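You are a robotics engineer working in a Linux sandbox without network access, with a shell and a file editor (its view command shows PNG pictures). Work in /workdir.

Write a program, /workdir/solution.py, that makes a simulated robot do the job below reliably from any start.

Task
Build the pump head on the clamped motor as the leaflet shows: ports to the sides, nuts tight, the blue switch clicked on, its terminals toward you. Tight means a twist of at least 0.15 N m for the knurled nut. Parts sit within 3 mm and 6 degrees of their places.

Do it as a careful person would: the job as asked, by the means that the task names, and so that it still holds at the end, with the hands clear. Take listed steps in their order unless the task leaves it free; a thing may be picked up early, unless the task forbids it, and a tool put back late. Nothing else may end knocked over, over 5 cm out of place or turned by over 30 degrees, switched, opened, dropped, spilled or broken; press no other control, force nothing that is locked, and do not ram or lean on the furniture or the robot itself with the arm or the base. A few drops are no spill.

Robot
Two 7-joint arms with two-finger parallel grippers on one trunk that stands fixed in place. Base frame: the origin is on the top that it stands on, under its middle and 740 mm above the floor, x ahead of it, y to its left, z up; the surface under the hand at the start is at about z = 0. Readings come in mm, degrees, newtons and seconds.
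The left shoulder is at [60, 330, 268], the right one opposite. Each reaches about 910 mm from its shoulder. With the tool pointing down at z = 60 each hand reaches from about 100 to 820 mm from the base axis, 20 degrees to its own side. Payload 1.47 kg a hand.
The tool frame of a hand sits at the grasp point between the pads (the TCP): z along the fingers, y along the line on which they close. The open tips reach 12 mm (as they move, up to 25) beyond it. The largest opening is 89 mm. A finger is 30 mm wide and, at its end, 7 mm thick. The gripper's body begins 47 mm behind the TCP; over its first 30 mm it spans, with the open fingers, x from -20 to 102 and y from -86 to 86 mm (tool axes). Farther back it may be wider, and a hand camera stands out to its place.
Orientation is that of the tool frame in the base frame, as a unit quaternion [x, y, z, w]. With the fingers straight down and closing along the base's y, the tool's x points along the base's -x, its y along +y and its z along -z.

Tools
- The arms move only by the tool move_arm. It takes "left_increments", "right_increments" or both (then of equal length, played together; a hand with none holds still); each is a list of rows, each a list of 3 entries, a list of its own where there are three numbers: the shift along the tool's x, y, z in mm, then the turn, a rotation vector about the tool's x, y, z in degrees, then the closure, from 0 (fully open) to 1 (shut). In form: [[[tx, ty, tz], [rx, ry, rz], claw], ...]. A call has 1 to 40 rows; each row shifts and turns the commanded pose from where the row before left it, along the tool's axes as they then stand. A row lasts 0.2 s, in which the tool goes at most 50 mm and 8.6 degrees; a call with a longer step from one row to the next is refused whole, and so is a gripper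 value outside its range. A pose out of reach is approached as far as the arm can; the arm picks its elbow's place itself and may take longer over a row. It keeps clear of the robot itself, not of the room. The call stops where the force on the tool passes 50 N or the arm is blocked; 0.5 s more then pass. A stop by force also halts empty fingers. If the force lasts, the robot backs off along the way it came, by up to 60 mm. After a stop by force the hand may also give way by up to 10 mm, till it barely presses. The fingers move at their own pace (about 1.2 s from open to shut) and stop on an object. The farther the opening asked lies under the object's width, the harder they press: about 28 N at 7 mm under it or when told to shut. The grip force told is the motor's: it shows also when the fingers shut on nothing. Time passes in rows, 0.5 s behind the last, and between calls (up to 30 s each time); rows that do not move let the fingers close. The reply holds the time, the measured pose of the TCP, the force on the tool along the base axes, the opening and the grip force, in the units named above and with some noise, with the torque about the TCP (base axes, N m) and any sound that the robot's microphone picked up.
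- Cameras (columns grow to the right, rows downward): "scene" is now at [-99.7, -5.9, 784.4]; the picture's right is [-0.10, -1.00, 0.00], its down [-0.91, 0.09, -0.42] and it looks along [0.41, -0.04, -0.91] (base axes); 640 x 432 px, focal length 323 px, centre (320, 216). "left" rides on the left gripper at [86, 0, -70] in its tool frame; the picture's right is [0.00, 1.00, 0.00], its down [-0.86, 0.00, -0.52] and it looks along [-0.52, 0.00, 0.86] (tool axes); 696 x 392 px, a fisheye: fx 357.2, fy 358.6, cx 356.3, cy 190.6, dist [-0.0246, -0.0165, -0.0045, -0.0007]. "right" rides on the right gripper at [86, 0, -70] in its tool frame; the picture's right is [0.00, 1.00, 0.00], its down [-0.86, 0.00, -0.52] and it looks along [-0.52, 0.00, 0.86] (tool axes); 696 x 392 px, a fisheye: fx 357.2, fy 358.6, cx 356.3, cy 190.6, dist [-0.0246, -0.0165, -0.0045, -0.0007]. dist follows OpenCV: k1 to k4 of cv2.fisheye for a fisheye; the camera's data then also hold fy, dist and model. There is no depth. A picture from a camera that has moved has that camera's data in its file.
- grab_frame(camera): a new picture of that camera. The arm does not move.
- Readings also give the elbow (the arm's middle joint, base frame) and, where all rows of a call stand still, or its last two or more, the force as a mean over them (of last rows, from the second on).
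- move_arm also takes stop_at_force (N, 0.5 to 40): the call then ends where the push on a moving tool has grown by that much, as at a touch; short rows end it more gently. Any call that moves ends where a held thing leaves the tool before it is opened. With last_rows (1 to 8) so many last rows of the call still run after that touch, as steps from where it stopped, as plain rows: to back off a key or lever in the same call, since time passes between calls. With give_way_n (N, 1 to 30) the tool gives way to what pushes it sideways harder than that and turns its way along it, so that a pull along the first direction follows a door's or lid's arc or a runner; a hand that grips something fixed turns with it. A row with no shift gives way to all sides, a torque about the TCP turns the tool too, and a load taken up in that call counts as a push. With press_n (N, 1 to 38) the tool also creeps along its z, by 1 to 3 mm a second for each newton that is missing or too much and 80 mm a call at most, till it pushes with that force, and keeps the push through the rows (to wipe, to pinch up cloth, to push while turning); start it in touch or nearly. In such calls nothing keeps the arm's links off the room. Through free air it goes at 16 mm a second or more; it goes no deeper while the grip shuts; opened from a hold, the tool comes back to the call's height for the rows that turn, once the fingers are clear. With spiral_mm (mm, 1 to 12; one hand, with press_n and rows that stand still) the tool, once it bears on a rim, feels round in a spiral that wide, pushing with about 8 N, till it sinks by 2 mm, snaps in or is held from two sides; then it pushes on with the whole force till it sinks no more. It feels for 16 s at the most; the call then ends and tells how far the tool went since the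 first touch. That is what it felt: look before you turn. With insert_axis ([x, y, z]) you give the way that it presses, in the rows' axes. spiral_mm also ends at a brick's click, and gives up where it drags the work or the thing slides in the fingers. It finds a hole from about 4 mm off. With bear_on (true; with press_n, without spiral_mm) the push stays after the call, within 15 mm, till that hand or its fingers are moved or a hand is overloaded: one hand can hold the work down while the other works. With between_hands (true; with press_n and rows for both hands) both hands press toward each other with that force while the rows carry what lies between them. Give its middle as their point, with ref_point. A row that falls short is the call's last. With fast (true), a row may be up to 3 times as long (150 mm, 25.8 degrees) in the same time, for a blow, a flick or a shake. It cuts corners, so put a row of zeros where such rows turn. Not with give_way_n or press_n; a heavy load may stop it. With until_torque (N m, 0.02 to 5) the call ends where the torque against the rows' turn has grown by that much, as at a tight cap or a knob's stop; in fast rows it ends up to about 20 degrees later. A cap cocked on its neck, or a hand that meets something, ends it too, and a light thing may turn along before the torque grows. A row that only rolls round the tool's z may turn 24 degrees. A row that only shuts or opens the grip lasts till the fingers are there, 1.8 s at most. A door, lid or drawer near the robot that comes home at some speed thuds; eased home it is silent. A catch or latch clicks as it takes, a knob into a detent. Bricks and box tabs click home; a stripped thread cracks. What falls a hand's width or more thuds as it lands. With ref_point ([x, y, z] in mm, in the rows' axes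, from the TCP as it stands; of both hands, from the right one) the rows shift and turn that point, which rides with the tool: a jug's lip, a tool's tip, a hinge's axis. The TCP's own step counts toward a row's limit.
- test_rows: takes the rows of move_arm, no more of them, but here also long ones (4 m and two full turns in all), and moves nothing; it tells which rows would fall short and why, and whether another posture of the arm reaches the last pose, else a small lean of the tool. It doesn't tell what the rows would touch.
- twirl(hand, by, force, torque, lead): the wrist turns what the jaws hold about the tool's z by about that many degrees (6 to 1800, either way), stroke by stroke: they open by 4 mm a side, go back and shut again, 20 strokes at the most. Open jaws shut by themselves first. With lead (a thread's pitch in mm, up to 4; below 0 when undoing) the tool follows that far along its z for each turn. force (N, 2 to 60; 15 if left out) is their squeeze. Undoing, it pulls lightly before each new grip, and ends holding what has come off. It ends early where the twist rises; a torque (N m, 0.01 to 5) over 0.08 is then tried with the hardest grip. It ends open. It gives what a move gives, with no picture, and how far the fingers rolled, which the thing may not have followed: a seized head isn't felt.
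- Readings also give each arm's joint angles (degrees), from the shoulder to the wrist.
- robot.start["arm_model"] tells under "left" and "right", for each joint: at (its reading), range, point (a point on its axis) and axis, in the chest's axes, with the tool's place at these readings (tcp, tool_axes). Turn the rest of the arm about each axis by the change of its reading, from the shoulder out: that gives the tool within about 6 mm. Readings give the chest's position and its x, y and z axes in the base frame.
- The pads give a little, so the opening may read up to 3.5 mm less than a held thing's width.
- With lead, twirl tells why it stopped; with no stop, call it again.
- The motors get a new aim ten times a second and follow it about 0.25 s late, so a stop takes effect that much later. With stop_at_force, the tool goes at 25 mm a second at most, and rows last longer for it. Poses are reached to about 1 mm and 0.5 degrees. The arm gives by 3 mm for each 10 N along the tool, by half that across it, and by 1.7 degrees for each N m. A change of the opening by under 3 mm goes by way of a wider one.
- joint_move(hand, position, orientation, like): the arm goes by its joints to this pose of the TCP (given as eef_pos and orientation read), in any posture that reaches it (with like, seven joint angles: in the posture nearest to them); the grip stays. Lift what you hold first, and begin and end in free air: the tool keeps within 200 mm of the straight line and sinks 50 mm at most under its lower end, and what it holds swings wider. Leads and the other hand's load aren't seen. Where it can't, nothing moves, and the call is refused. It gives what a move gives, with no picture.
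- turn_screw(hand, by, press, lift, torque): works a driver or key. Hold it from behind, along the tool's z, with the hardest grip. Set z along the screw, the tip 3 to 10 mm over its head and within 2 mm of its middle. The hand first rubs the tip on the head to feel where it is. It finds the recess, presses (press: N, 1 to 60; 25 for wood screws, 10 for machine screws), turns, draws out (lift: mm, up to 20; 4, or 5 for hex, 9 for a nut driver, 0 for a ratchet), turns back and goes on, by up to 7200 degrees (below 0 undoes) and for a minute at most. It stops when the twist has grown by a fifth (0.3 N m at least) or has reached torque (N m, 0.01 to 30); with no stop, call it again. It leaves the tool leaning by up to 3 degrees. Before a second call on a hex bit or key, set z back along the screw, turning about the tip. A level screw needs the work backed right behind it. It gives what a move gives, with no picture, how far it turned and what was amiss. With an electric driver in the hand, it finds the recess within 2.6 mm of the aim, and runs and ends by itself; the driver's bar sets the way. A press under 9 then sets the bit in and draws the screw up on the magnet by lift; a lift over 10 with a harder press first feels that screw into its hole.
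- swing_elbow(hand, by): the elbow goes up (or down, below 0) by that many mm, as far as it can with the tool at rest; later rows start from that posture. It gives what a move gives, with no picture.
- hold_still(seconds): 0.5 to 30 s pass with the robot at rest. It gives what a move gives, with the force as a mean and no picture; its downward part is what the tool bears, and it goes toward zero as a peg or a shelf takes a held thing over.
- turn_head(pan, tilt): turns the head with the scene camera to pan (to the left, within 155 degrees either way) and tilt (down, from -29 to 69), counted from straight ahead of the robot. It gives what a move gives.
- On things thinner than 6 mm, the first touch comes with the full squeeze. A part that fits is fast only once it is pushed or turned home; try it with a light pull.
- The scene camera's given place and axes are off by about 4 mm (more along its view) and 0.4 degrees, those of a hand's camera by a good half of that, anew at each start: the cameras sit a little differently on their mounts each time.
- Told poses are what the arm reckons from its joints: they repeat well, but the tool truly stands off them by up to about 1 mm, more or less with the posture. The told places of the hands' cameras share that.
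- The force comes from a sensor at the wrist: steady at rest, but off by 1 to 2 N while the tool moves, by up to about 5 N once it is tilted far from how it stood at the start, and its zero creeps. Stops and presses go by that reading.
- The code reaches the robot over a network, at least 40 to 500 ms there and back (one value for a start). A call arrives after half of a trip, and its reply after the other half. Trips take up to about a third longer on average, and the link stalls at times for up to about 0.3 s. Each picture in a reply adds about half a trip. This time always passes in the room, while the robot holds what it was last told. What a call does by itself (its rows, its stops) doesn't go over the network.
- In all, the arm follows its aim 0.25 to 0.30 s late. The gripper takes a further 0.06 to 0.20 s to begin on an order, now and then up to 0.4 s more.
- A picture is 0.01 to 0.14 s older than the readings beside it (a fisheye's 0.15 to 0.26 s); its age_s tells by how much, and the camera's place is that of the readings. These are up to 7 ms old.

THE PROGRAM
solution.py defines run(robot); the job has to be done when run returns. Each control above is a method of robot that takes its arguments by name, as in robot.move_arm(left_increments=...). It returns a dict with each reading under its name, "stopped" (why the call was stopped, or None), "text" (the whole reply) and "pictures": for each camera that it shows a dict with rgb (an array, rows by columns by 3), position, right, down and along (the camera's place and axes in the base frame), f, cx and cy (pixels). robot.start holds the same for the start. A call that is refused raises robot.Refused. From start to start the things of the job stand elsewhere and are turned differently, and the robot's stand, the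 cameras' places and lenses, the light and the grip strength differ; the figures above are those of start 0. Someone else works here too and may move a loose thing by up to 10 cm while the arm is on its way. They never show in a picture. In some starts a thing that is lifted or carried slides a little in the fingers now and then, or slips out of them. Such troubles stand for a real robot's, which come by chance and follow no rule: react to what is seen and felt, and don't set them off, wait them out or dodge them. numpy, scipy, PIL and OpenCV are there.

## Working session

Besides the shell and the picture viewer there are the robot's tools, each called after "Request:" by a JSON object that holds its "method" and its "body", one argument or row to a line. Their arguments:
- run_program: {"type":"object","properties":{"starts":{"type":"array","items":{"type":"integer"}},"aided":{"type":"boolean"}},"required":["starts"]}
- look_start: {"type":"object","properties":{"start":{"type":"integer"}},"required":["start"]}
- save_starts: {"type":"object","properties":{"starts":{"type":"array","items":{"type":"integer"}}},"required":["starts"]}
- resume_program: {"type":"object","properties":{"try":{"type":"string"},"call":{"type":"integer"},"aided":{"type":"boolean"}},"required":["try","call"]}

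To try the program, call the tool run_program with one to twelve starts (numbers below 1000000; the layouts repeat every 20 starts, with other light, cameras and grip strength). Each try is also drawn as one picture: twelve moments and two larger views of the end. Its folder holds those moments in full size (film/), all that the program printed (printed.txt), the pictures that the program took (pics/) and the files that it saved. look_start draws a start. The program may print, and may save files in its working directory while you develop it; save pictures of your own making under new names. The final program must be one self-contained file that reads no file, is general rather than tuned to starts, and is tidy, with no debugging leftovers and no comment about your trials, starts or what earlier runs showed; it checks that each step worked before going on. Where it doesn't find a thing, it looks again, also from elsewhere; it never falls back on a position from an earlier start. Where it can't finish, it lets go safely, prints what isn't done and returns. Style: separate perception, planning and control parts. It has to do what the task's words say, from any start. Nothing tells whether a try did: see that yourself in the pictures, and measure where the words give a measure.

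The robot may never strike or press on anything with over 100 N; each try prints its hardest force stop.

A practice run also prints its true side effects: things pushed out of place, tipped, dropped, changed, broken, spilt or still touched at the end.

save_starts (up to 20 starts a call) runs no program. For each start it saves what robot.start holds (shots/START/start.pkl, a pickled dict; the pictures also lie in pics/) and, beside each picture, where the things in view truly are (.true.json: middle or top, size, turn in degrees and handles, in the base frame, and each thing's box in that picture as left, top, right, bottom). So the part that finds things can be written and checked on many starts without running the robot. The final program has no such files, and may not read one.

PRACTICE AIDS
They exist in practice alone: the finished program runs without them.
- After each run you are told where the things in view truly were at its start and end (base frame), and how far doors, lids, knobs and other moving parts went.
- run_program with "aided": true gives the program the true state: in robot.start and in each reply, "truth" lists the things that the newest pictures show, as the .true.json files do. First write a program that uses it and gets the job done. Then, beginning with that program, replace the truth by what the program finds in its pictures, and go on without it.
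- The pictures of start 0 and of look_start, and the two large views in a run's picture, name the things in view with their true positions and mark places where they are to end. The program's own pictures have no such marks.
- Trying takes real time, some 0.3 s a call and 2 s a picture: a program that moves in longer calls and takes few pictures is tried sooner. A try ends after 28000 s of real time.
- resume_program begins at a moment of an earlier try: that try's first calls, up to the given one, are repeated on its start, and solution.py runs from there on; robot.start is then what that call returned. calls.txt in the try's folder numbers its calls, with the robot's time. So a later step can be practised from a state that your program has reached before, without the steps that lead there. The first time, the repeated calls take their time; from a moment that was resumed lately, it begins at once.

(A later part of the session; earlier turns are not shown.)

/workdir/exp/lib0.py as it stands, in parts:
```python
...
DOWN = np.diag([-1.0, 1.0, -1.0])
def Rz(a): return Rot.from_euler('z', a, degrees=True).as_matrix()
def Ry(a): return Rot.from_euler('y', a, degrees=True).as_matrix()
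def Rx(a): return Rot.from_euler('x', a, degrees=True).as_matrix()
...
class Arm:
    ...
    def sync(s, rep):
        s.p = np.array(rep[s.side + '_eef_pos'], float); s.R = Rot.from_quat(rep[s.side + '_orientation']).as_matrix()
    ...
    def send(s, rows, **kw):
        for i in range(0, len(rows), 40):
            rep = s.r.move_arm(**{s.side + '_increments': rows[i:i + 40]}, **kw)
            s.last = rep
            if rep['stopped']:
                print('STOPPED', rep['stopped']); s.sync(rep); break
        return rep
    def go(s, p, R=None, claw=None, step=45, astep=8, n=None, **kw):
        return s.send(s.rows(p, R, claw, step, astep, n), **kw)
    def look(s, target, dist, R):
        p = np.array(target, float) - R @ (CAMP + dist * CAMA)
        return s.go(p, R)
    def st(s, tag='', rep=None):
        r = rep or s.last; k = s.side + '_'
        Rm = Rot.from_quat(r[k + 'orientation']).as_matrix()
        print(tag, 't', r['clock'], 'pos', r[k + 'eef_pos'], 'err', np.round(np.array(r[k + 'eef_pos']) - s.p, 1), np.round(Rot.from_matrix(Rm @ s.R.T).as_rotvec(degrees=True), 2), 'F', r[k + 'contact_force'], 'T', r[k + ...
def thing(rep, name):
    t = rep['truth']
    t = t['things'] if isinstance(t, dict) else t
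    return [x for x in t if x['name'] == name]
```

Request:
{"method": "run_program", "body": {
  "starts": [3],
  "aided": true
}}

```text
start 3: the program ran to its end; ended at 189 s after 135 calls; force stops 2, the hardest at 64 N; side effects: none; picture: runs/004_start3/film.png
truly, at the start (base frame, mm): cam bearing middle [185.0, 308.0, 6.0], turned -179.0 degrees; drive housing middle [274.0, 82.0, 12.0], turned -99.0 degrees; pump diaphragm middle [408.0, 46.0, 6.0], turned -135.0 degrees; valve plate middle [368.0, 230.0, 6.0], turned -165.0 degrees; check valve middle [418.0, -141.0, 9.0], turned -48.0 degrees; check valve middle [491.0, -254.0, 9.0], turned 170.0 degrees; check valve middle [538.0, -364.0, 9.0], turned -135.0 degrees; head cover middle [228.0, -215.0, 12.0], turned -41.0 degrees; knurled nut middle [190.0, -382.0, 11.0], turned -61.0 degrees; knurled nut middle [200.0, -53.0, 11.0], turned 131.0 degrees; knurled nut middle [358.0, -208.0, 11.0], turned 15.0 degrees; pressure switch middle [389.0, -534.0, 13.0], turned 9.0 degrees; leaflet middle [595.0, 51.0, 133.0], turned -87.0 degrees
truly, at the end (base frame, mm): cam bearing middle [185.0, 308.0, 6.0], turned -179.0 degrees; drive housing middle [244.0, 76.0, 12.0], turned -60.0 degrees; pump diaphragm middle [408.0, 46.0, 6.0], turned -135.0 degrees; valve plate middle [368.0, 238.0, 6.0], turned -166.0 degrees; check valve middle [418.0, -141.0, 9.0], turned -48.0 degrees; check valve middle [491.0, -254.0, 9.0], turned 170.0 degrees; check valve middle [538.0, -364.0, 9.0], turned -135.0 degrees; head cover middle [228.0, -215.0, 12.0], turned -41.0 degrees; knurled nut middle [190.0, -382.0, 11.0], turned -61.0 degrees; knurled nut middle [200.0, -53.0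, 11.0], turned 131.0 degrees; knurled nut middle [358.0, -208.0, 11.0], turned 15.0 degrees; pressure switch middle [389.0, -534.0, 13.0], turned 9.0 degrees; check valves carton middle [700.0, -550.0, 30.0], turned -94.0 degrees
0]
STOPPED stopped in row 2 (left hand): the force on the tool passed its limit at 50 N (the readings are from after the stop); the commanded pose is now the measured one
 t 82.9 pos [302.9, 270.1, 18.3] err [ 96.6 -37.9 -24.7] [-2.67 -1.82 67.3 ] F [-0.3, 0.7, 5.3] T [-0.01, -0.31, 0.05] gap 89.3 g 0.0 q [-101.6, 84.3, 88.9, 168.0, -92.0, 82.0, -46.0]
 t 89.1 pos [302.6, 270.1, 18.1] err [106.9 -56.4 -24.8] [-1.24 -3.36  7.41] F [0.3, 0.2, 6.0] T [-0.08, -0.2, 0.04] gap 89.3 g 0.1 q [-101.7, 84.1, 88.9, 168.4, -92.6, 81.8, -45.7]
STOPPED stopped in row 4 (left hand): the force on the tool passed its limit at 64 N (the readings are from after the stop); the commanded pose is now the measured one
 t 112.1 pos [249.5, -215.3, 48.2] err [ 0.2 -0.3 -0.8] [0.   0.11 0.11] F [-0.1, -0.2, 0.2] T [0.04, 0.0, 0.0] gap 88.7 g 0.1 q [49.0, -30.7, -26.6, 177.4, -24.6, 33.1, -133.4]
 t 119.5 pos [248.8, -209.6, 48.1] err [ 0.2 -0.1 -0.9] [ 0.01 -0.11 -0.05] F [-0.1, -0.1, 0.1] T [0.01, -0.01, 0.0] gap 88.7 g 0.0 q [46.8, -29.4, -21.2, 177.4, -19.8, 31.8, -149.9]
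 t 128.7 pos [378.6, -208.3, 47.4] err [-0.7 -0.3 -0.6] [0.11 0.11 0.  ] F [-0.2, -0.1, 0.2] T [0.02, -0.02, 0.0] gap 88.7 g 0.0 q [37.6, -2.7, -17.1, 155.3, -1.4, 27.3, -158.2]
 t 136.4 pos [377.9, -202.3, 47.6] err [-0.7  0.2 -0.4] [ 0.14 -0.21 -0.18] F [0.1, 0.0, 0.2] T [0.0, 0.01, 0.0] gap 88.7 g 0.1 q [15.3, -2.5, 6.7, 155.2, 0.7, 27.2, -173.5]
 t 145.6 pos [512.0, -253.9, 45.9] err [-0.3  0.1 -0.1] [0.   0.23 0.  ] F [0.0, 0.1, 0.1] T [-0.01, -0.01, 0.0] gap 88.7 g 0.0 q [0.9, 15.8, 8.6, 130.9, -4.1, 33.7, -167.5]
 t 153.9 pos [501.3, -272.9, 46.1] err [-0.4 -0.4  0.1] [ 0.1  -0.06 -0.  ] F [0.0, 0.0, 0.1] T [0.01, -0.01, 0.0] gap 88.7 g 0.1 q [9.5, 13.6, -2.1, 134.0, 1.0, 32.3, -113.3]
 t 164.6 pos [409.6, -533.9, 50.2] err [-0.7  0.1  0.2] [ 0.23 -0.23  0.23] F [0.0, -0.1, 0.1] T [0.02, 0.0, 0.01] gap 88.7 g 0.1 q [-111.2, 41.6, 80.0, 137.9, -57.4, 50.6, -169.9]
 t 173.1 pos [398.7, -552.4, 49.9] err [-1.   0.1 -0.1] [0.31 0.08 0.1 ] F [0.1, 0.0, 0.2] T [0.01, 0.02, 0.0] gap 88.7 g 0.0 q [-108.1, 26.5, 72.4, 139.6, -41.3, 39.8, -123.6]
 t 181.7 pos [404.3, -510.8, 45.0] err [ 4.6  4.7 -5. ] [-22.83  12.7  -27.23] F [-1.0, -0.3, 0.1] T [0.04, -0.13, 0.04] gap 88.7 g 0.0 q [-91.3, 87.5, 94.1, 129.4, -89.8, 117.1, -175.1]
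 t 187.8 pos [402.3, -512.2, 44.2] err [24.   3.3 -5.8] [-27.8   -0.45 -86.71] F [-0.9, -0.3, 0.2] T [0.05, -0.13, 0.03] gap 88.7 g 0.0 q [-92.0, 92.1, 95.7, 130.0, -92.2, 120.6, -175.1]
```

```bash
cd /workdir; head -16 runs/004_start3/printed.txt | cut -c1-260; ls runs/004_start3; python3 - <<'E'
import cv2,pickle,numpy as np
o=pickle.load(open('runs/004_start3/closeups.pkl','rb'))
print([(i,t) for i,(t,_,_) in enumerate(o)])
def crop(i,w=150,s=2): return cv2.resize(o[i][1]['rgb'][190-w:190+w,356-w:356+w,::-1],None,fx=s,fy=s,interpolation=cv2.INTER_CUBIC)
cv2.imwrite('tmp/a.png',np.vstack([np.hstack([crop(i,120,2.4) for i in (0,2,4)]),np.hstack([crop(i,120,2.4) for i in (1,3,5)])]))
E
```

```text
 t 12.6 pos [287.0, -50.1, 228.3] err [-0.1 -0.1  0.1] [ 0.    0.34 -0.23] F [0.0, -0.4, -0.1] T [0.07, 0.0, 0.0] gap 88.7 g 0.0 q [87.5, -5.5, -27.6, 122.3, -2.6, 62.7, -119.0]
 t 24.6 pos [300.9, -26.5, 228.5] err [-0.2 -0.6  0.3] [-0.1   0.06 -0.  ] F [-0.2, -0.3, -0.2] T [0.05, -0.03, 0.0] gap 88.7 g 0.0 q [-52.0, 19.9, 114.1, 124.2, -19.8, 65.5, -168.1]
 t 35.8 pos [311.7, -31.8, 216.8] err [-17.2  -5.9 -11.4] [ 0.7  -3.05 13.48] F [0.0, -0.1, -0.1] T [0.01, 0.0, 0.01] gap 88.7 g 0.1 q [1.2, 106.0, 132.4, 116.9, -89.5, 136.8, -175.5]
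 t 49.1 pos [270.2, 71.1, 36.7] err [-25.1 -10.9 -12.2] [ 0.34 -2.07 16.32] F [12.2, 7.1, -0.2] T [-0.18, 0.77, 1.07] gap 88.4 g 0.0 q [-42.9, 87.6, 93.1, 149.8, -87.8, 90.6, -56.7]
 t 57.4 pos [247.1, 83.9, 37.2] err [-37.6 -16.6 -11.8] [ 0.72 -2.63 13.58] F [0.2, 0.5, 2.6] T [-0.01, 0.09, -0.01] gap 89.6 g 1.1 q [-45.2, 84.9, 93.5, 154.6, -86.7, 88.7, 3.1]
 t 67.1 pos [319.0, 234.1, 36.8] err [-70.3   4.1  -6.2] [ 0.8  -2.87 13.91] F [0.0, -0.4, 0.1] T [0.06, 0.01, 0.0] gap 88.7 g 0.0 q [-85.4, 93.6, 93.9, 162.1, -90.3, 95.1, -89.6]
 t 75.4 pos [303.9, 249.6, 36.2] err [-74.8   1.1  -6.8] [ 0.48 -2.9  13.74] F [-0.2, -0.2, -0.1] T [0.04, -0.02, 0.01] gap 88.7 g 0.0 q [-93.3, 83.4, 94.7, 166.2, -86.8, 84.7, -33.0]
STOPPED stopped in row 2 (left hand): the force on the tool passed its limit at 50 N (the readings are from after the stop); the commanded pose is now the measured one
 t 82.9 pos [302.9, 270.1, 18.3] err [ 96.6 -37.9 -24.7] [-2.67 -1.82 67.3 ] F [-0.3, 0.7, 5.3] T [-0.01, -0.31, 0.05] gap 89.3 g 0.0 q [-101.6, 84.3, 88.9, 168.0, -92.0, 82.0, -46.0]
 t 89.1 pos [302.6, 270.1, 18.1] err [106.9 -56.4 -24.8] [-1.24 -3.36  7.41] F [0.3, 0.2, 6.0] T [-0.08, -0.2, 0.04] gap 89.3 g 0.1 q [-101.7, 84.1, 88.9, 168.4, -92.6, 81.8, -45.7]
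STOPPED stopped in row 4 (left hand): the force on the tool passed its limit at 64 N (the readings are from after the stop); the commanded pose is now the measured one
 t 112.1 pos [249.5, -215.3, 48.2] err [ 0.2 -0.3 -0.8] [0.   0.11 0.11] F [-0.1, -0.2, 0.2] T [0.04, 0.0, 0.0] gap 88.7 g 0.1 q [49.0, -30.7, -26.6, 177.4, -24.6, 33.1, -133.4]
 t 119.5 pos [248.8, -209.6, 48.1] err [ 0.2 -0.1 -0.9] [ 0.01 -0.11 -0.05] F [-0.1, -0.1, 0.1] T [0.01, -0.01, 0.0] gap 88.7 g 0.0 q [46.8, -29.4, -21.2, 177.4, -19.8, 31.8, -149.9]
 t 128.7 pos [378.6, -208.3, 47.4] err [-0.7 -0.3 -0.6] [0.11 0.11 0.  ] F [-0.2, -0.1, 0.2] T [0.02, -0.02, 0.0] gap 88.7 g 0.0 q [37.6, -2.7, -17.1, 155.3, -1.4, 27.3, -158.2]
 t 136.4 pos [377.9, -202.3, 47.6] err [-0.7  0.2 -0.4] [ 0.14 -0.21 -0.18] F [0.1, 0.0, 0.2] T [0.0, 0.01, 0.0] gap 88.7 g 0.1 q [15.3, -2.5, 6.7, 155.2, 0.7, 27.2, -173.5]
 t 145.6 pos [512.0, -253.9, 45.9] err [-0.3  0.1 -0.1] [0.   0.23 0.  ] F [0.0, 0.1, 0.1] T [-0.01, -0.01, 0.0] gap 88.7 g 0.0 q [0.9, 15.8, 8.6, 130.9, -4.1, 33.7, -167.5]
calls.txt
closeups.pkl
film
film.png
pics
printed.txt
solution.py
[(0, 'motor'), (1, 'motor'), (2, 'motor'), (3, 'motor'), (4, 'motor'), (5, 'motor'), (6, 'drive housing'), (7, 'drive housing'), (8, 'drive housing'), (9, 'drive housing'), (10, 'valve plate'), (11, 'valve plate'), (12, 'valve plate'), (13, 'valve plate'), (14, 'cam bearing'), (15, 'cam bearing'), (16, 'cam bearing'), (17, 'cam bearing'), (18, 'pump diaphragm'), (19, 'head cover'), (20, 'head cover'), (21, 'head cover'), (22, 'head cover'), (23, 'knurled nut'), (24, 'knurled nut'), (25, 'knurled nut'), (26, 'knurled nut'), (27, 'check valve'), (28, 'check valve'), (29, 'check valve'), (30, 'check valve'), (31, 'pressure switch'), (32, 'pressure switch'), (33, 'pressure switch'),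 (34, 'pressure switch'), (35, 'pressure switch'), (36, 'pressure switch'), (37, 'pressure switch'), (38, 'pressure switch')]
```

View /workdir/tmp/a.png

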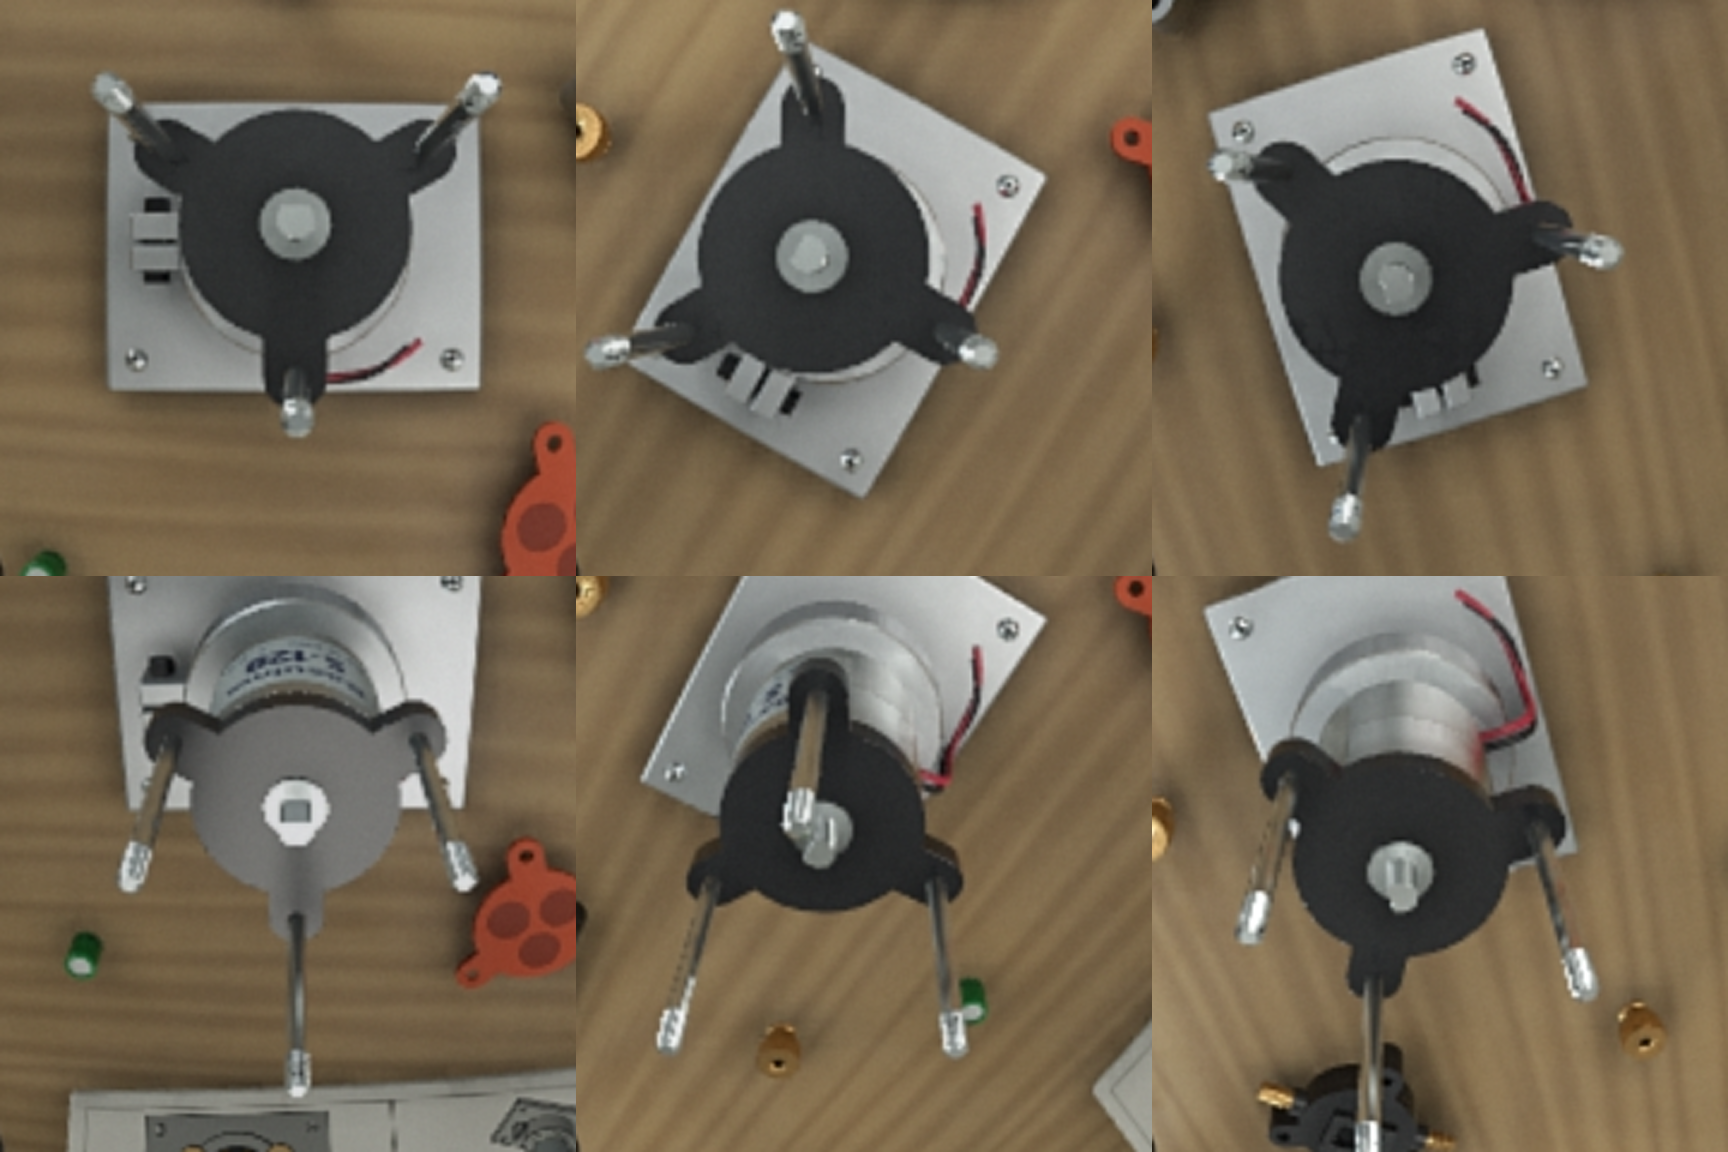

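```bash
cd /workdir; python3 - <<'E'
import cv2,pickle,numpy as np
o=pickle.load(open('runs/004_start3/closeups.pkl','rb'))
def crop(i,w,S=400,c=(356,190)): 
    im=cv2.copyMakeBorder(o[i][1]['rgb'][...,::-1],200,200,200,200,cv2.BORDER_CONSTANT)
    return cv2.resize(im[200+c[1]-w:200+c[1]+w,200+c[0]-w:200+c[0]+w],(S,S),interpolation=cv2.INTER_CUBIC)
cv2.imwrite('tmp/a.png',np.vstack([np.hstack([crop(6,190),crop(7,190),crop(10,190),crop(19,160)]),np.hstack([crop(20,160),crop(31,90),crop(32,90),crop(34,90)]),np.hstack([crop(23,50),crop(24,50),crop(27,50),crop(28,50)])]))
E
```

```text
(no output)
```

View /workdir/tmp/a.png

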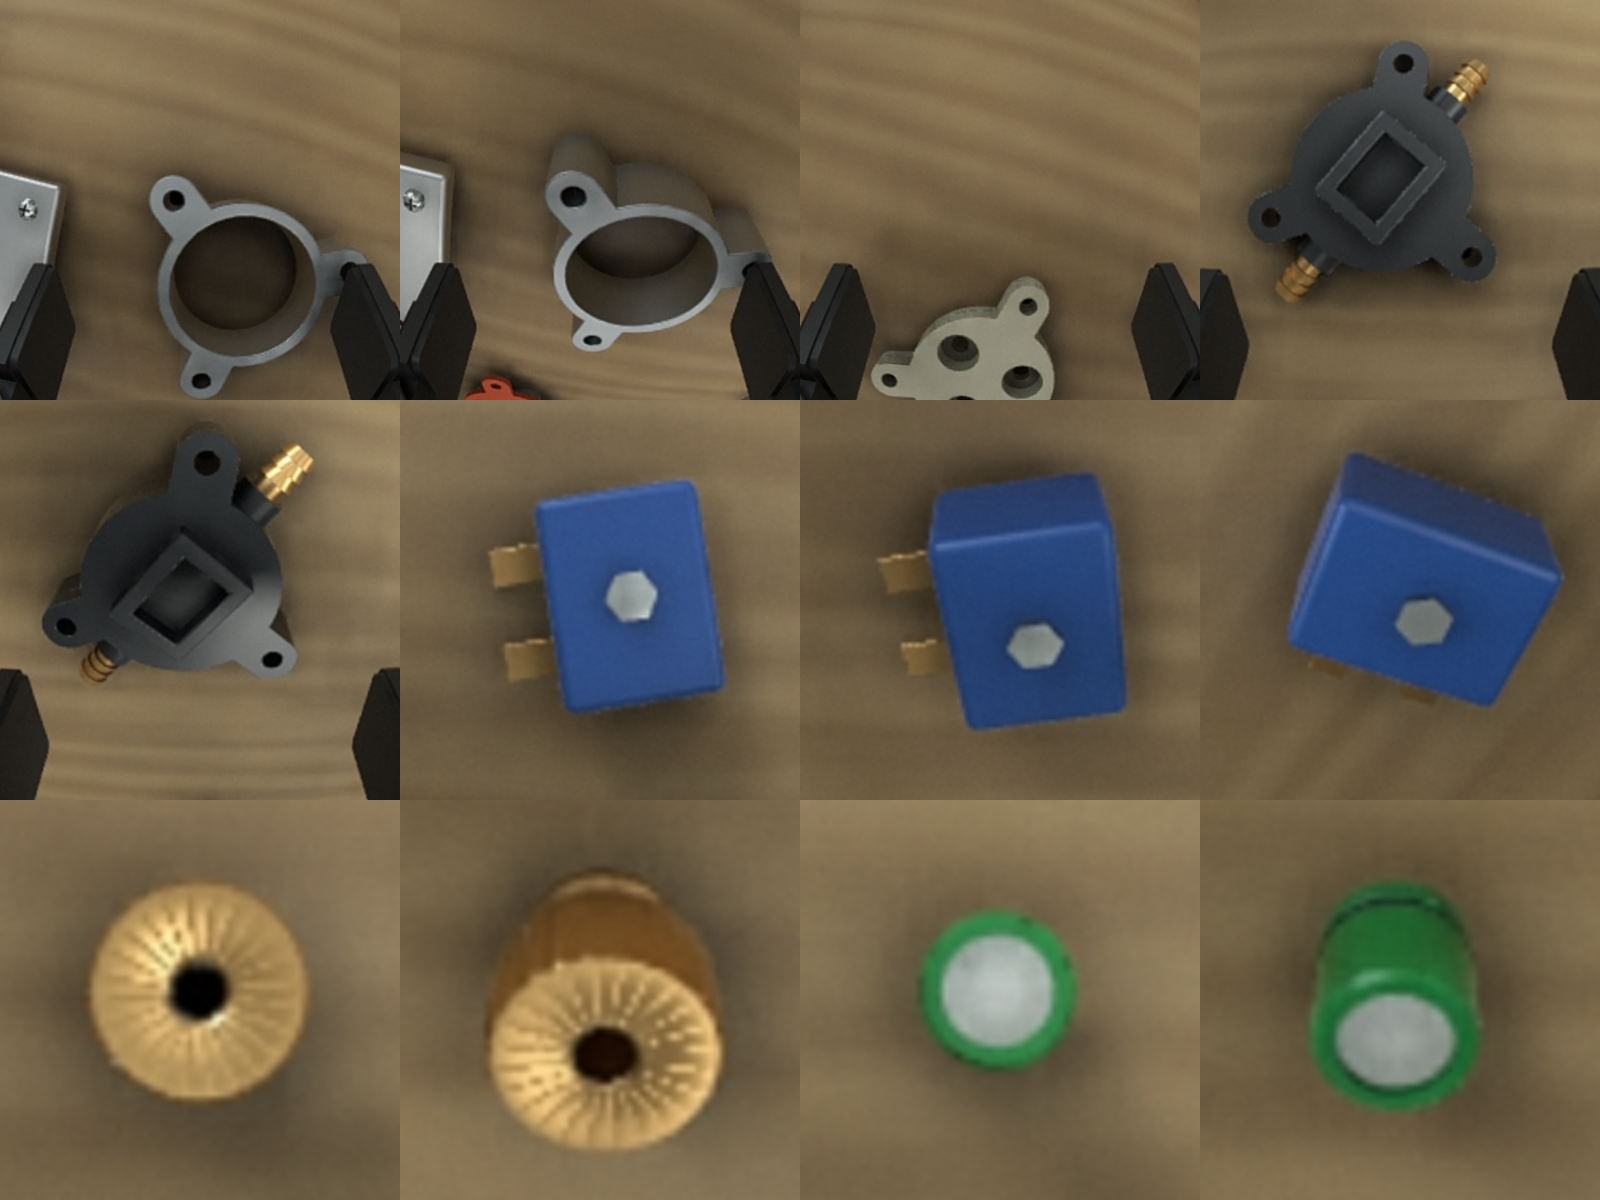

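```bash
cd /workdir; python3 - <<'E'
s=open('exp/lib0.py').read()
s=s.replace("""            if rep['stopped']:
                print('STOPPED', rep['stopped']); s.sync(rep); break""","""            if rep['stopped']:
                print('STOPPED', rep['stopped']); s.sync(rep); break
            if np.linalg.norm(np.array(rep[s.side + '_eef_pos']) - s.p) > 4 and not kw:
                print('FAR', rep['text']); s.sync(rep); break""")
open('exp/lib0.py','w').write(s)
E
cat > exp/e3.py <<'E'
def run(robot):
    A = {'left': Arm(robot, 'left'), 'right': Arm(robot, 'right')}
    out = []
    def shot(side, tag):
        A[side].go(A[side].p, n=1)
        rep = robot.grab_frame(camera=side)
        out.append((tag, rep['pictures'][side], {k: v for k, v in A[side].last.items() if k not in ('pictures', 'truth')}))
    L = A['left']; Rr = A['right']
    for rows in ([[[0,0,100],[0,0,0],0]], [[[0,0,100],[0,0,0],0],[[0,0,0],[0,0,150],0]], [[[0,0,100],[0,0,0],0],[[0,0,0],[0,0,-170],0],[[0,0,0],[0,0,-170],0]], [[[250,-200,100],[0,0,0],0],[[0,0,270],[0,0,0],0]]):
        r = robot.test_rows(left_increments=rows); print({k: v for k, v in r.items() if k != 'truth'})
    Rr.go([300, -400, 380]); Rr.st()
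    for i in range(3):
        Rr.go(Rr.p, n=1); Rr.st()
    m = np.array([315, -50, 110.])
    for yaw in (0, 60, 120, 180):
        R = Rz(yaw) @ Ry(31) @ DOWN
        if yaw == 0: L.look(m + [0, 0, 60], 220, R)
        L.look(m, 165, R); shot('left', 'motor')
        R = Rz(yaw) @ DOWN
        L.go(m + [0, 0, 100], R); shot('left', 'motor'); L.st()
        L.look(m, 200, R); shot('left', 'motor'); L.st()
    L.go(np.append(L.p[:2], 300), Rz(90) @ DOWN)
    L.go([330, 200, 300], DOWN)
    for name in ('valve plate', 'cam bearing', 'pump diaphragm', 'drive housing'):
        c = np.array(thing(robot.start, name)[0]['centre'])
        near = name in ('pump diaphragm', 'drive housing')
        if near: c = c + [0, 45, 0]
        for yaw in ((0,) if near else (0, 60) if name != 'cam bearing' else (90, 150)):
            R = Rz(yaw) @ Ry(31) @ DOWN
            L.look(c, 250, R)
            L.look(c, 135 if name != 'cam bearing' else 100, R); shot('left', name)
            L.look(c, 125 if name != 'cam bearing' else 110, Rz(yaw) @ DOWN); shot('left', name); L.st()
    L.go([330, 200, 300], DOWN)
    # side view of the motor, camera level
    R = Rz(-90) @ Rx(180) @ Ry(-58.8) @ DOWN
    R = Rz(90) @ Ry(31 + 60) @ DOWN
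    L.go([330, 200, 300], Rz(90) @ DOWN)
    L.look(m + [0, 0, 40], 200, R); shot('left', 'side'); L.st()
    for c in (0.25, 0.5, 0.75, 1.0):
        L.go(L.p, claw=c, n=1); shot('left', 'claw'); L.st()
    pickle.dump(out, open('closeups.pkl', 'wb'))
E
cat exp/lib0.py exp/e3.py > solution.py
```

```text
(no output)
```

Request:
{"method": "run_program", "body": {
  "starts": [3],
  "aided": true
}}

```text
start 3: the program ran to its end; ended at 143 s after 106 calls; force stops 0; side effects: none; picture: runs/005_start3/film.png
truly, at the start (base frame, mm): cam bearing middle [185.0, 308.0, 6.0], turned -179.0 degrees; drive housing middle [274.0, 82.0, 12.0], turned -99.0 degrees; pump diaphragm middle [408.0, 46.0, 6.0], turned -135.0 degrees; valve plate middle [368.0, 230.0, 6.0], turned -165.0 degrees; check valve middle [418.0, -141.0, 9.0], turned -48.0 degrees; check valve middle [491.0, -254.0, 9.0], turned 170.0 degrees; check valve middle [538.0, -364.0, 9.0], turned -135.0 degrees; head cover middle [228.0, -215.0, 12.0], turned -41.0 degrees; knurled nut middle [190.0, -382.0, 11.0], turned -61.0 degrees; knurled nut middle [200.0, -53.0, 11.0], turned 131.0 degrees; knurled nut middle [358.0, -208.0, 11.0], turned 15.0 degrees; pressure switch middle [389.0, -534.0, 13.0], turned 9.0 degrees; leaflet middle [595.0, 51.0, 133.0], turned -87.0 degrees
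truly, at the end (base frame, mm): cam bearing middle [185.0, 308.0, 6.0], turned -179.0 degrees; drive housing middle [274.0, 82.0, 12.0], turned -99.0 degrees; pump diaphragm middle [408.0, 46.0, 6.0], turned -135.0 degrees; valve plate middle [368.0, 230.0, 6.0], turned -165.0 degrees; check valve middle [418.0, -141.0, 9.0], turned -48.0 degrees; check valve middle [491.0, -254.0, 9.0], turned 170.0 degrees; check valve middle [538.0, -364.0, 9.0], turned -135.0 degrees; head cover middle [228.0, -215.0, 12.0], turned -41.0 degrees; knurled nut middle [190.0, -382.0, 11.0], turned -61.0 degrees; knurled nut middle [200.0, -53.0, 11.0], turned 131.0 degrees; knurled nut middle [358.0, -208.0, 11.0], turned 15.0 degrees; pressure switch middle [389.0, -534.0, 13.0], turned 9.0 degrees; leaflet middle [595.0, 51.0, 133.0], turned -87.0 degrees
0.0]
chest position: [0.1, -0.1, 268.0]
chest axes: [[1.0, 0.0, 0.0], [0.0, 1.0, 0.0], [0.0, 0.0, 1.0]]
head pan, tilt: [-6.1, 60.1]
FAR clock: 96.1
left_eef_pos: [206.6, 334.1, 138.2]
left_orientation: [-0.664, 0.709, -0.167, -0.169]
left_contact_force: [-0.9, -0.3, 0.2]
left_ft_torque: [0.06, -0.12, 0.07]
left_finger_gap: 88.7
left_grasp_force: 0.0
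left_joint angles: [-8.8, -65.8, -32.4, 175.8, -4.1, 77.7, -112.8]
left_elbow: [-191.0, 320.1, 428.2]
left hand out of reach, approached as far as the arm can: row 1 (row 1: the arm would meet the robot's body; short by 13.0 mm and 8.0 degrees)
right_eef_pos: [299.9, -400.7, 379.6]
right_orientation: [0.0, 1.0, 0.0, 0.0]
right_contact_force: [0.0, 0.1, 0.1]
right_ft_torque: [-0.01, 0.0, 0.0]
right_finger_gap: 88.7
right_grasp_force: 0.1
right_joint angles: [44.4, -56.0, -29.8, 125.6, -25.2, 105.0, -160.4]
right_elbow: [-76.9, -500.9, 469.8]
left joints allow a turn about the tool's z of: [40.0, 0.0]
chest position: [0.1, -0.1, 268.0]
chest axes: [[1.0, 0.0, 0.0], [0.0, 1.0, 0.0], [0.0, 0.0, 1.0]]
head pan, tilt: [-6.1, 60.1]
 t 97.3 pos [206.6, 334.1, 138.2] err [0. 0. 0.] [-0.01 -0.16  0.04] F [-0.6, -0.3, -0.2] T [0.05, -0.08, 0.03] gap 88.7 g 0.1 q [-8.8, -65.8, -32.4, 175.8, -4.1, 77.7, -112.8]
 t 107.6 pos [430.2, 92.1, 43.8] err [0.9 1.1 0.8] [0.   0.23 0.46] F [0.0, 0.1, 0.5] T [0.0, 0.01, 0.01] gap 88.7 g 0.1 q [60.9, 15.1, -27.5, 134.6, 13.0, 32.8, -156.3]
 t 116.8 pos [295.9, 126.8, 49.5] err [ 0.6 -0.2  0.5] [-0.23  0.23  0.46] F [0.0, -0.4, -0.1] T [0.07, 0.01, 0.0] gap 88.7 g 0.1 q [63.5, -9.0, -24.5, 160.9, -7.3, 27.6, -133.8]
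 t 127.5 pos [316.6, 51.9, 166.4] err [1.6 0.5 0.7] [-0.15  0.23  0.23] F [-0.9, 0.0, -0.1] T [0.02, -0.01, 0.14] gap 88.7 g 0.0 q [97.7, -72.6, -99.1, 162.7, 59.6, 22.7, -154.4]
 t 131.2 pos [316.7, 51.9, 166.3] err [1.7 0.5 0.6] [-0.15  0.23  0.23] F [-0.6, 0.0, 0.1] T [0.05, -0.01, 0.1] gap 66.7 g 0.1 q [97.7, -72.6, -99.2, 162.7, 59.6, 22.7, -154.4]
 t 134.7 pos [316.7, 51.9, 166.3] err [1.7 0.5 0.6] [-0.09  0.17  0.29] F [-0.8, 0.0, 0.3] T [0.07, 0.0, 0.12] gap 44.7 g 0.0 q [97.7, -72.5, -99.2, 162.7, 59.6, 22.7, -154.4]
 t 138.8 pos [316.7, 51.9, 166.3] err [1.7 0.5 0.6] [-0.03  0.23  0.34] F [-0.7, 0.0, -0.1] T [0.01, 0.0, 0.11] gap 22.0 g 0.1 q [97.7, -72.6, -99.2, 162.7, 59.6, 22.7, -154.4]
 t 142.6 pos [316.7, 51.9, 166.3] err [1.7 0.5 0.6] [-0.09  0.17  0.29] F [-0.6, 0.0, 0.2] T [0.06, -0.01, 0.1] gap 0.0 g 23.0 q [97.7, -72.5, -99.2, 162.7, 59.6, 22.7, -154.4]
```

```bash
cd /workdir; grep -av -E "^(left_|right_|chest|head)" runs/005_start3/printed.txt | cut -c1-700 | head -32; python3 - <<'E'
import cv2,pickle,numpy as np
o=pickle.load(open('runs/005_start3/closeups.pkl','rb'))
print([(i,t) for i,(t,_,_) in enumerate(o)])
def crop(i,w,S=400,c=(356,190)): 
    im=cv2.copyMakeBorder(o[i][1]['rgb'][...,::-1],200,200,200,200,cv2.BORDER_CONSTANT)
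    return cv2.resize(im[200+c[1]-w:200+c[1]+w,200+c[0]-w:200+c[0]+w],(S,S),interpolation=cv2.INTER_CUBIC)
full=lambda i: cv2.resize(o[i][1]['rgb'][...,::-1],(800,450))
cv2.imwrite('tmp/a.png',np.vstack([np.hstack([crop(12,150),crop(16,80),crop(17,80),crop(20,150,c=(240,190))]),np.hstack([full(24),full(1)]),np.hstack([full(26),full(28)])]))
E
```

```text
{'stopped': None, 'text': 'every row is in reach', 'every row is in reach': '', 'pictures': {}}
{'stopped': None, 'text': "left hand would fall short: row 2 (row 2: the arm would meet the robot's body; short by 0.0 mm and 42.0 degrees; another posture of the arm reaches the last pose)", 'left hand would fall short': "row 2 (row 2: the arm would meet the robot's body; short by 0.0 mm and 42.0 degrees; another posture of the arm reaches the last pose)", 'pictures': {}}
{'stopped': None, 'text': 'every row is in reach', 'every row is in reach': '', 'pictures': {}}
{'stopped': None, 'text': "left hand would fall short: row 2 (row 2: the arm would meet the robot's body; short by 155.0 mm and 0.0 degrees; no clear posture reaches the last pose from here; it does with the tool turned by [-21.0, 21.0, 0.0] degrees about the base axes)", 'left hand would fall short': "row 2 (row 2: the arm would meet the robot's body; short by 155.0 mm and 0.0 degrees; no clear posture reaches the last pose from here; it does with the tool turned by [-21.0, 21.0, 0.0] degrees about the base axes)", 'pictures': {}}
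 t 4.6 pos [299.9, -399.7, 380.7] err [-0.1  0.3  0.7] [0.   0.   0.11] F [-0.2, 0.0, 0.0] T [-0.01, -0.03, 0.0] gap 88.7 g 0.1 q [44.4, -55.8, -29.6, 125.4, -25.1, 105.1, -160.3]
 t 6.6 pos [300.0, -400.8, 379.6] err [ 0.  -0.8 -0.4] [0. 0. 0.] F [-0.1, 0.1, 0.1] T [-0.01, -0.02, 0.0] gap 88.7 g 0.0 q [44.4, -56.0, -29.8, 125.6, -25.2, 105.0, -160.4]
 t 7.9 pos [300.0, -400.7, 379.6] err [ 0.  -0.7 -0.4] [0. 0. 0.] F [-0.1, 0.1, 0.1] T [-0.03, -0.02, 0.0] gap 88.7 g 0.0 q [44.4, -56.0, -29.8, 125.6, -25.2, 105.0, -160.4]
 t 9.1 pos [299.9, -400.7, 379.6] err [-0.1 -0.7 -0.4] [0. 0. 0.] F [-0.1, 0.1, 0.1] T [-0.02, -0.01, -0.01] gap 88.7 g 0.1 q [44.4, -56.0, -29.8, 125.6, -25.2, 105.0, -160.4]
 t 17.9 pos [315.0, -50.6, 209.9] err [ 0.  -0.6 -0.1] [0.23 0.23 0.11] F [0.1, -0.4, -0.2] T [0.07, 0.01, -0.01] gap 88.7 g 0.1 q [83.2, -1.0, -26.9, 120.9, -0.5, 60.2, -123.3]
 t 20.9 pos [297.7, -50.0, 211.2] err [0.2 0.  0.1] [0.23 0.23 0.11] F [-0.4, -0.2, 0.0] T [0.04, -0.04, -0.01] gap 88.7 g 0.1 q [83.9, -3.0, -25.5, 122.8, -1.4, 60.2, -120.8]
 t 29.6 pos [315.0, -49.9, 210.1] err [0.  0.1 0.1] [ 0.06 -0.1   0.16] F [-0.3, 0.2, -0.3] T [-0.02, -0.05, 0.0] gap 88.7 g 0.0 q [76.8, -1.3, -20.5, 121.4, -0.7, 59.7, -63.2]
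 t 32.6 pos [306.4, -65.1, 211.8] err [0.1 0.1 0.7] [ 0.06 -0.1   0.16] F [0.0, 0.0, 0.4] T [0.02, 0.01, 0.01] gap 88.7 g 0.0 q [77.5, 0.2, -19.4, 119.5, -0.1, 60.2, -61.7]
 t 41.1 pos [315.6, -50.0, 210.5] err [0.6 0.  0.5] [-0.14  0.21 -0.1 ] F [-0.2, -0.2, -0.2] T [0.04, -0.03, 0.0] gap 88.7 g 0.2 q [61.3, -1.1, -5.3, 121.2, 0.1, 59.9, -4.1]
 t 44.2 pos [323.5, -65.0, 211.6] err [-0.2  0.2  0.5] [-0.14  0.21 -0.1 ] F [-0.1, 0.0, 0.1] T [0.01, -0.01, -0.01] gap 88.7 g 0.1 q [61.3, 1.9, -5.1, 117.5, 0.4, 60.6, -4.2]
 t 52.8 pos [315.2, -50.2, 210.6] err [ 0.2 -0.2  0.6] [ 0.11 -0.    0.  ] F [-0.5, -0.4, 0.1] T [0.07, -0.08, 0.01] gap 88.7 g 0.0 q [55.5, -1.1, 0.7, 121.2, -0.1, 60.0, 56.2]
 t 55.8 pos [333.2, -50.2, 211.6] err [ 0.7 -0.2  0.5] [ 0.11 -0.    0.  ] F [-0.3, 0.0, -0.2] T [0.0, -0.05, 0.0] gap 88.7 g 0.0 q [54.4, 0.7, -0.1, 118.9, -0.1, 60.4, 54.4]
 t 71.8 pos [388.5, 230.0, 43.2] err [-0.8  0.   0.2] [-0.11  0.    0.34] F [-0.3, -0.4, 0.5] T [0.06, -0.05, 0.0] gap 88.7 g 0.0 q [27.0, -1.4, -10.2, 154.9, -0.3, 26.4, -162.6]
 t 81.7 pos [378.1, 248.4, 43.3] err [-0.6 -0.1  0.3] [-0.11  0.2   0.26] F [-0.3, 0.1, -0.1] T [-0.01, -0.04, 0.0] gap 88.7 g 0.2 q [25.4, -3.8, -11.4, 157.7, -1.3, 26.2, -104.6]
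FAR clock: 84.6
left hand out of reach, approached as far as the arm can: row 6 (row 6: the arm would meet the robot's body; short by 28.0 mm and 5.0 degrees)
left joints allow a turn about the tool's z of: [40.0, 0.0]
FAR clock: 85.9
left hand out of reach, approached as far as the arm can: row 1 (row 1: the arm would meet the robot's body; short by 34.0 mm and 1.0 degrees)
left joints allow a turn about the tool's z of: [40.0, 0.0]
FAR clock: 88.9
left hand out of reach, approached as far as the arm can: row 1 (row 1: the arm would meet the robot's body; short by 28.0 mm and 7.0 degrees)
left joints allow a turn about the tool's z of: [40.0, 0.0]
 t 90.0 pos [206.6, 334.1, 138.2] err [0. 0. 0.] [0. 0. 0.] F [-0.5, 0.2, 0.2] T [0.02, -0.07, 0.04] gap 88.7 g 0.1 q [-8.8, -65.8, -32.4, 175.8, -4.1, 77.7, -112.8]
FAR clock: 91.8
left hand out of reach, approached as far as the arm can: row 1 (row 1: the arm would meet the robot's body; short by 7.0 mm and 8.0 degrees)
left joints allow a turn about the tool's z of: [40.0, 0.0]
FAR clock: 93.0
[(0, 'motor'), (1, 'motor'), (2, 'motor'), (3, 'motor'), (4, 'motor'), (5, 'motor'), (6, 'motor'), (7, 'motor'), (8, 'motor'), (9, 'motor'), (10, 'motor'), (11, 'motor'), (12, 'valve plate'), (13, 'valve plate'), (14, 'valve plate'), (15, 'valve plate'), (16, 'cam bearing'), (17, 'cam bearing'), (18, 'cam bearing'), (19, 'cam bearing'), (20, 'pump diaphragm'), (21, 'pump diaphragm'), (22, 'drive housing'), (23, 'drive housing'), (24, 'side'), (25, 'claw'), (26, 'claw'), (27, 'claw'), (28, 'claw')]
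```

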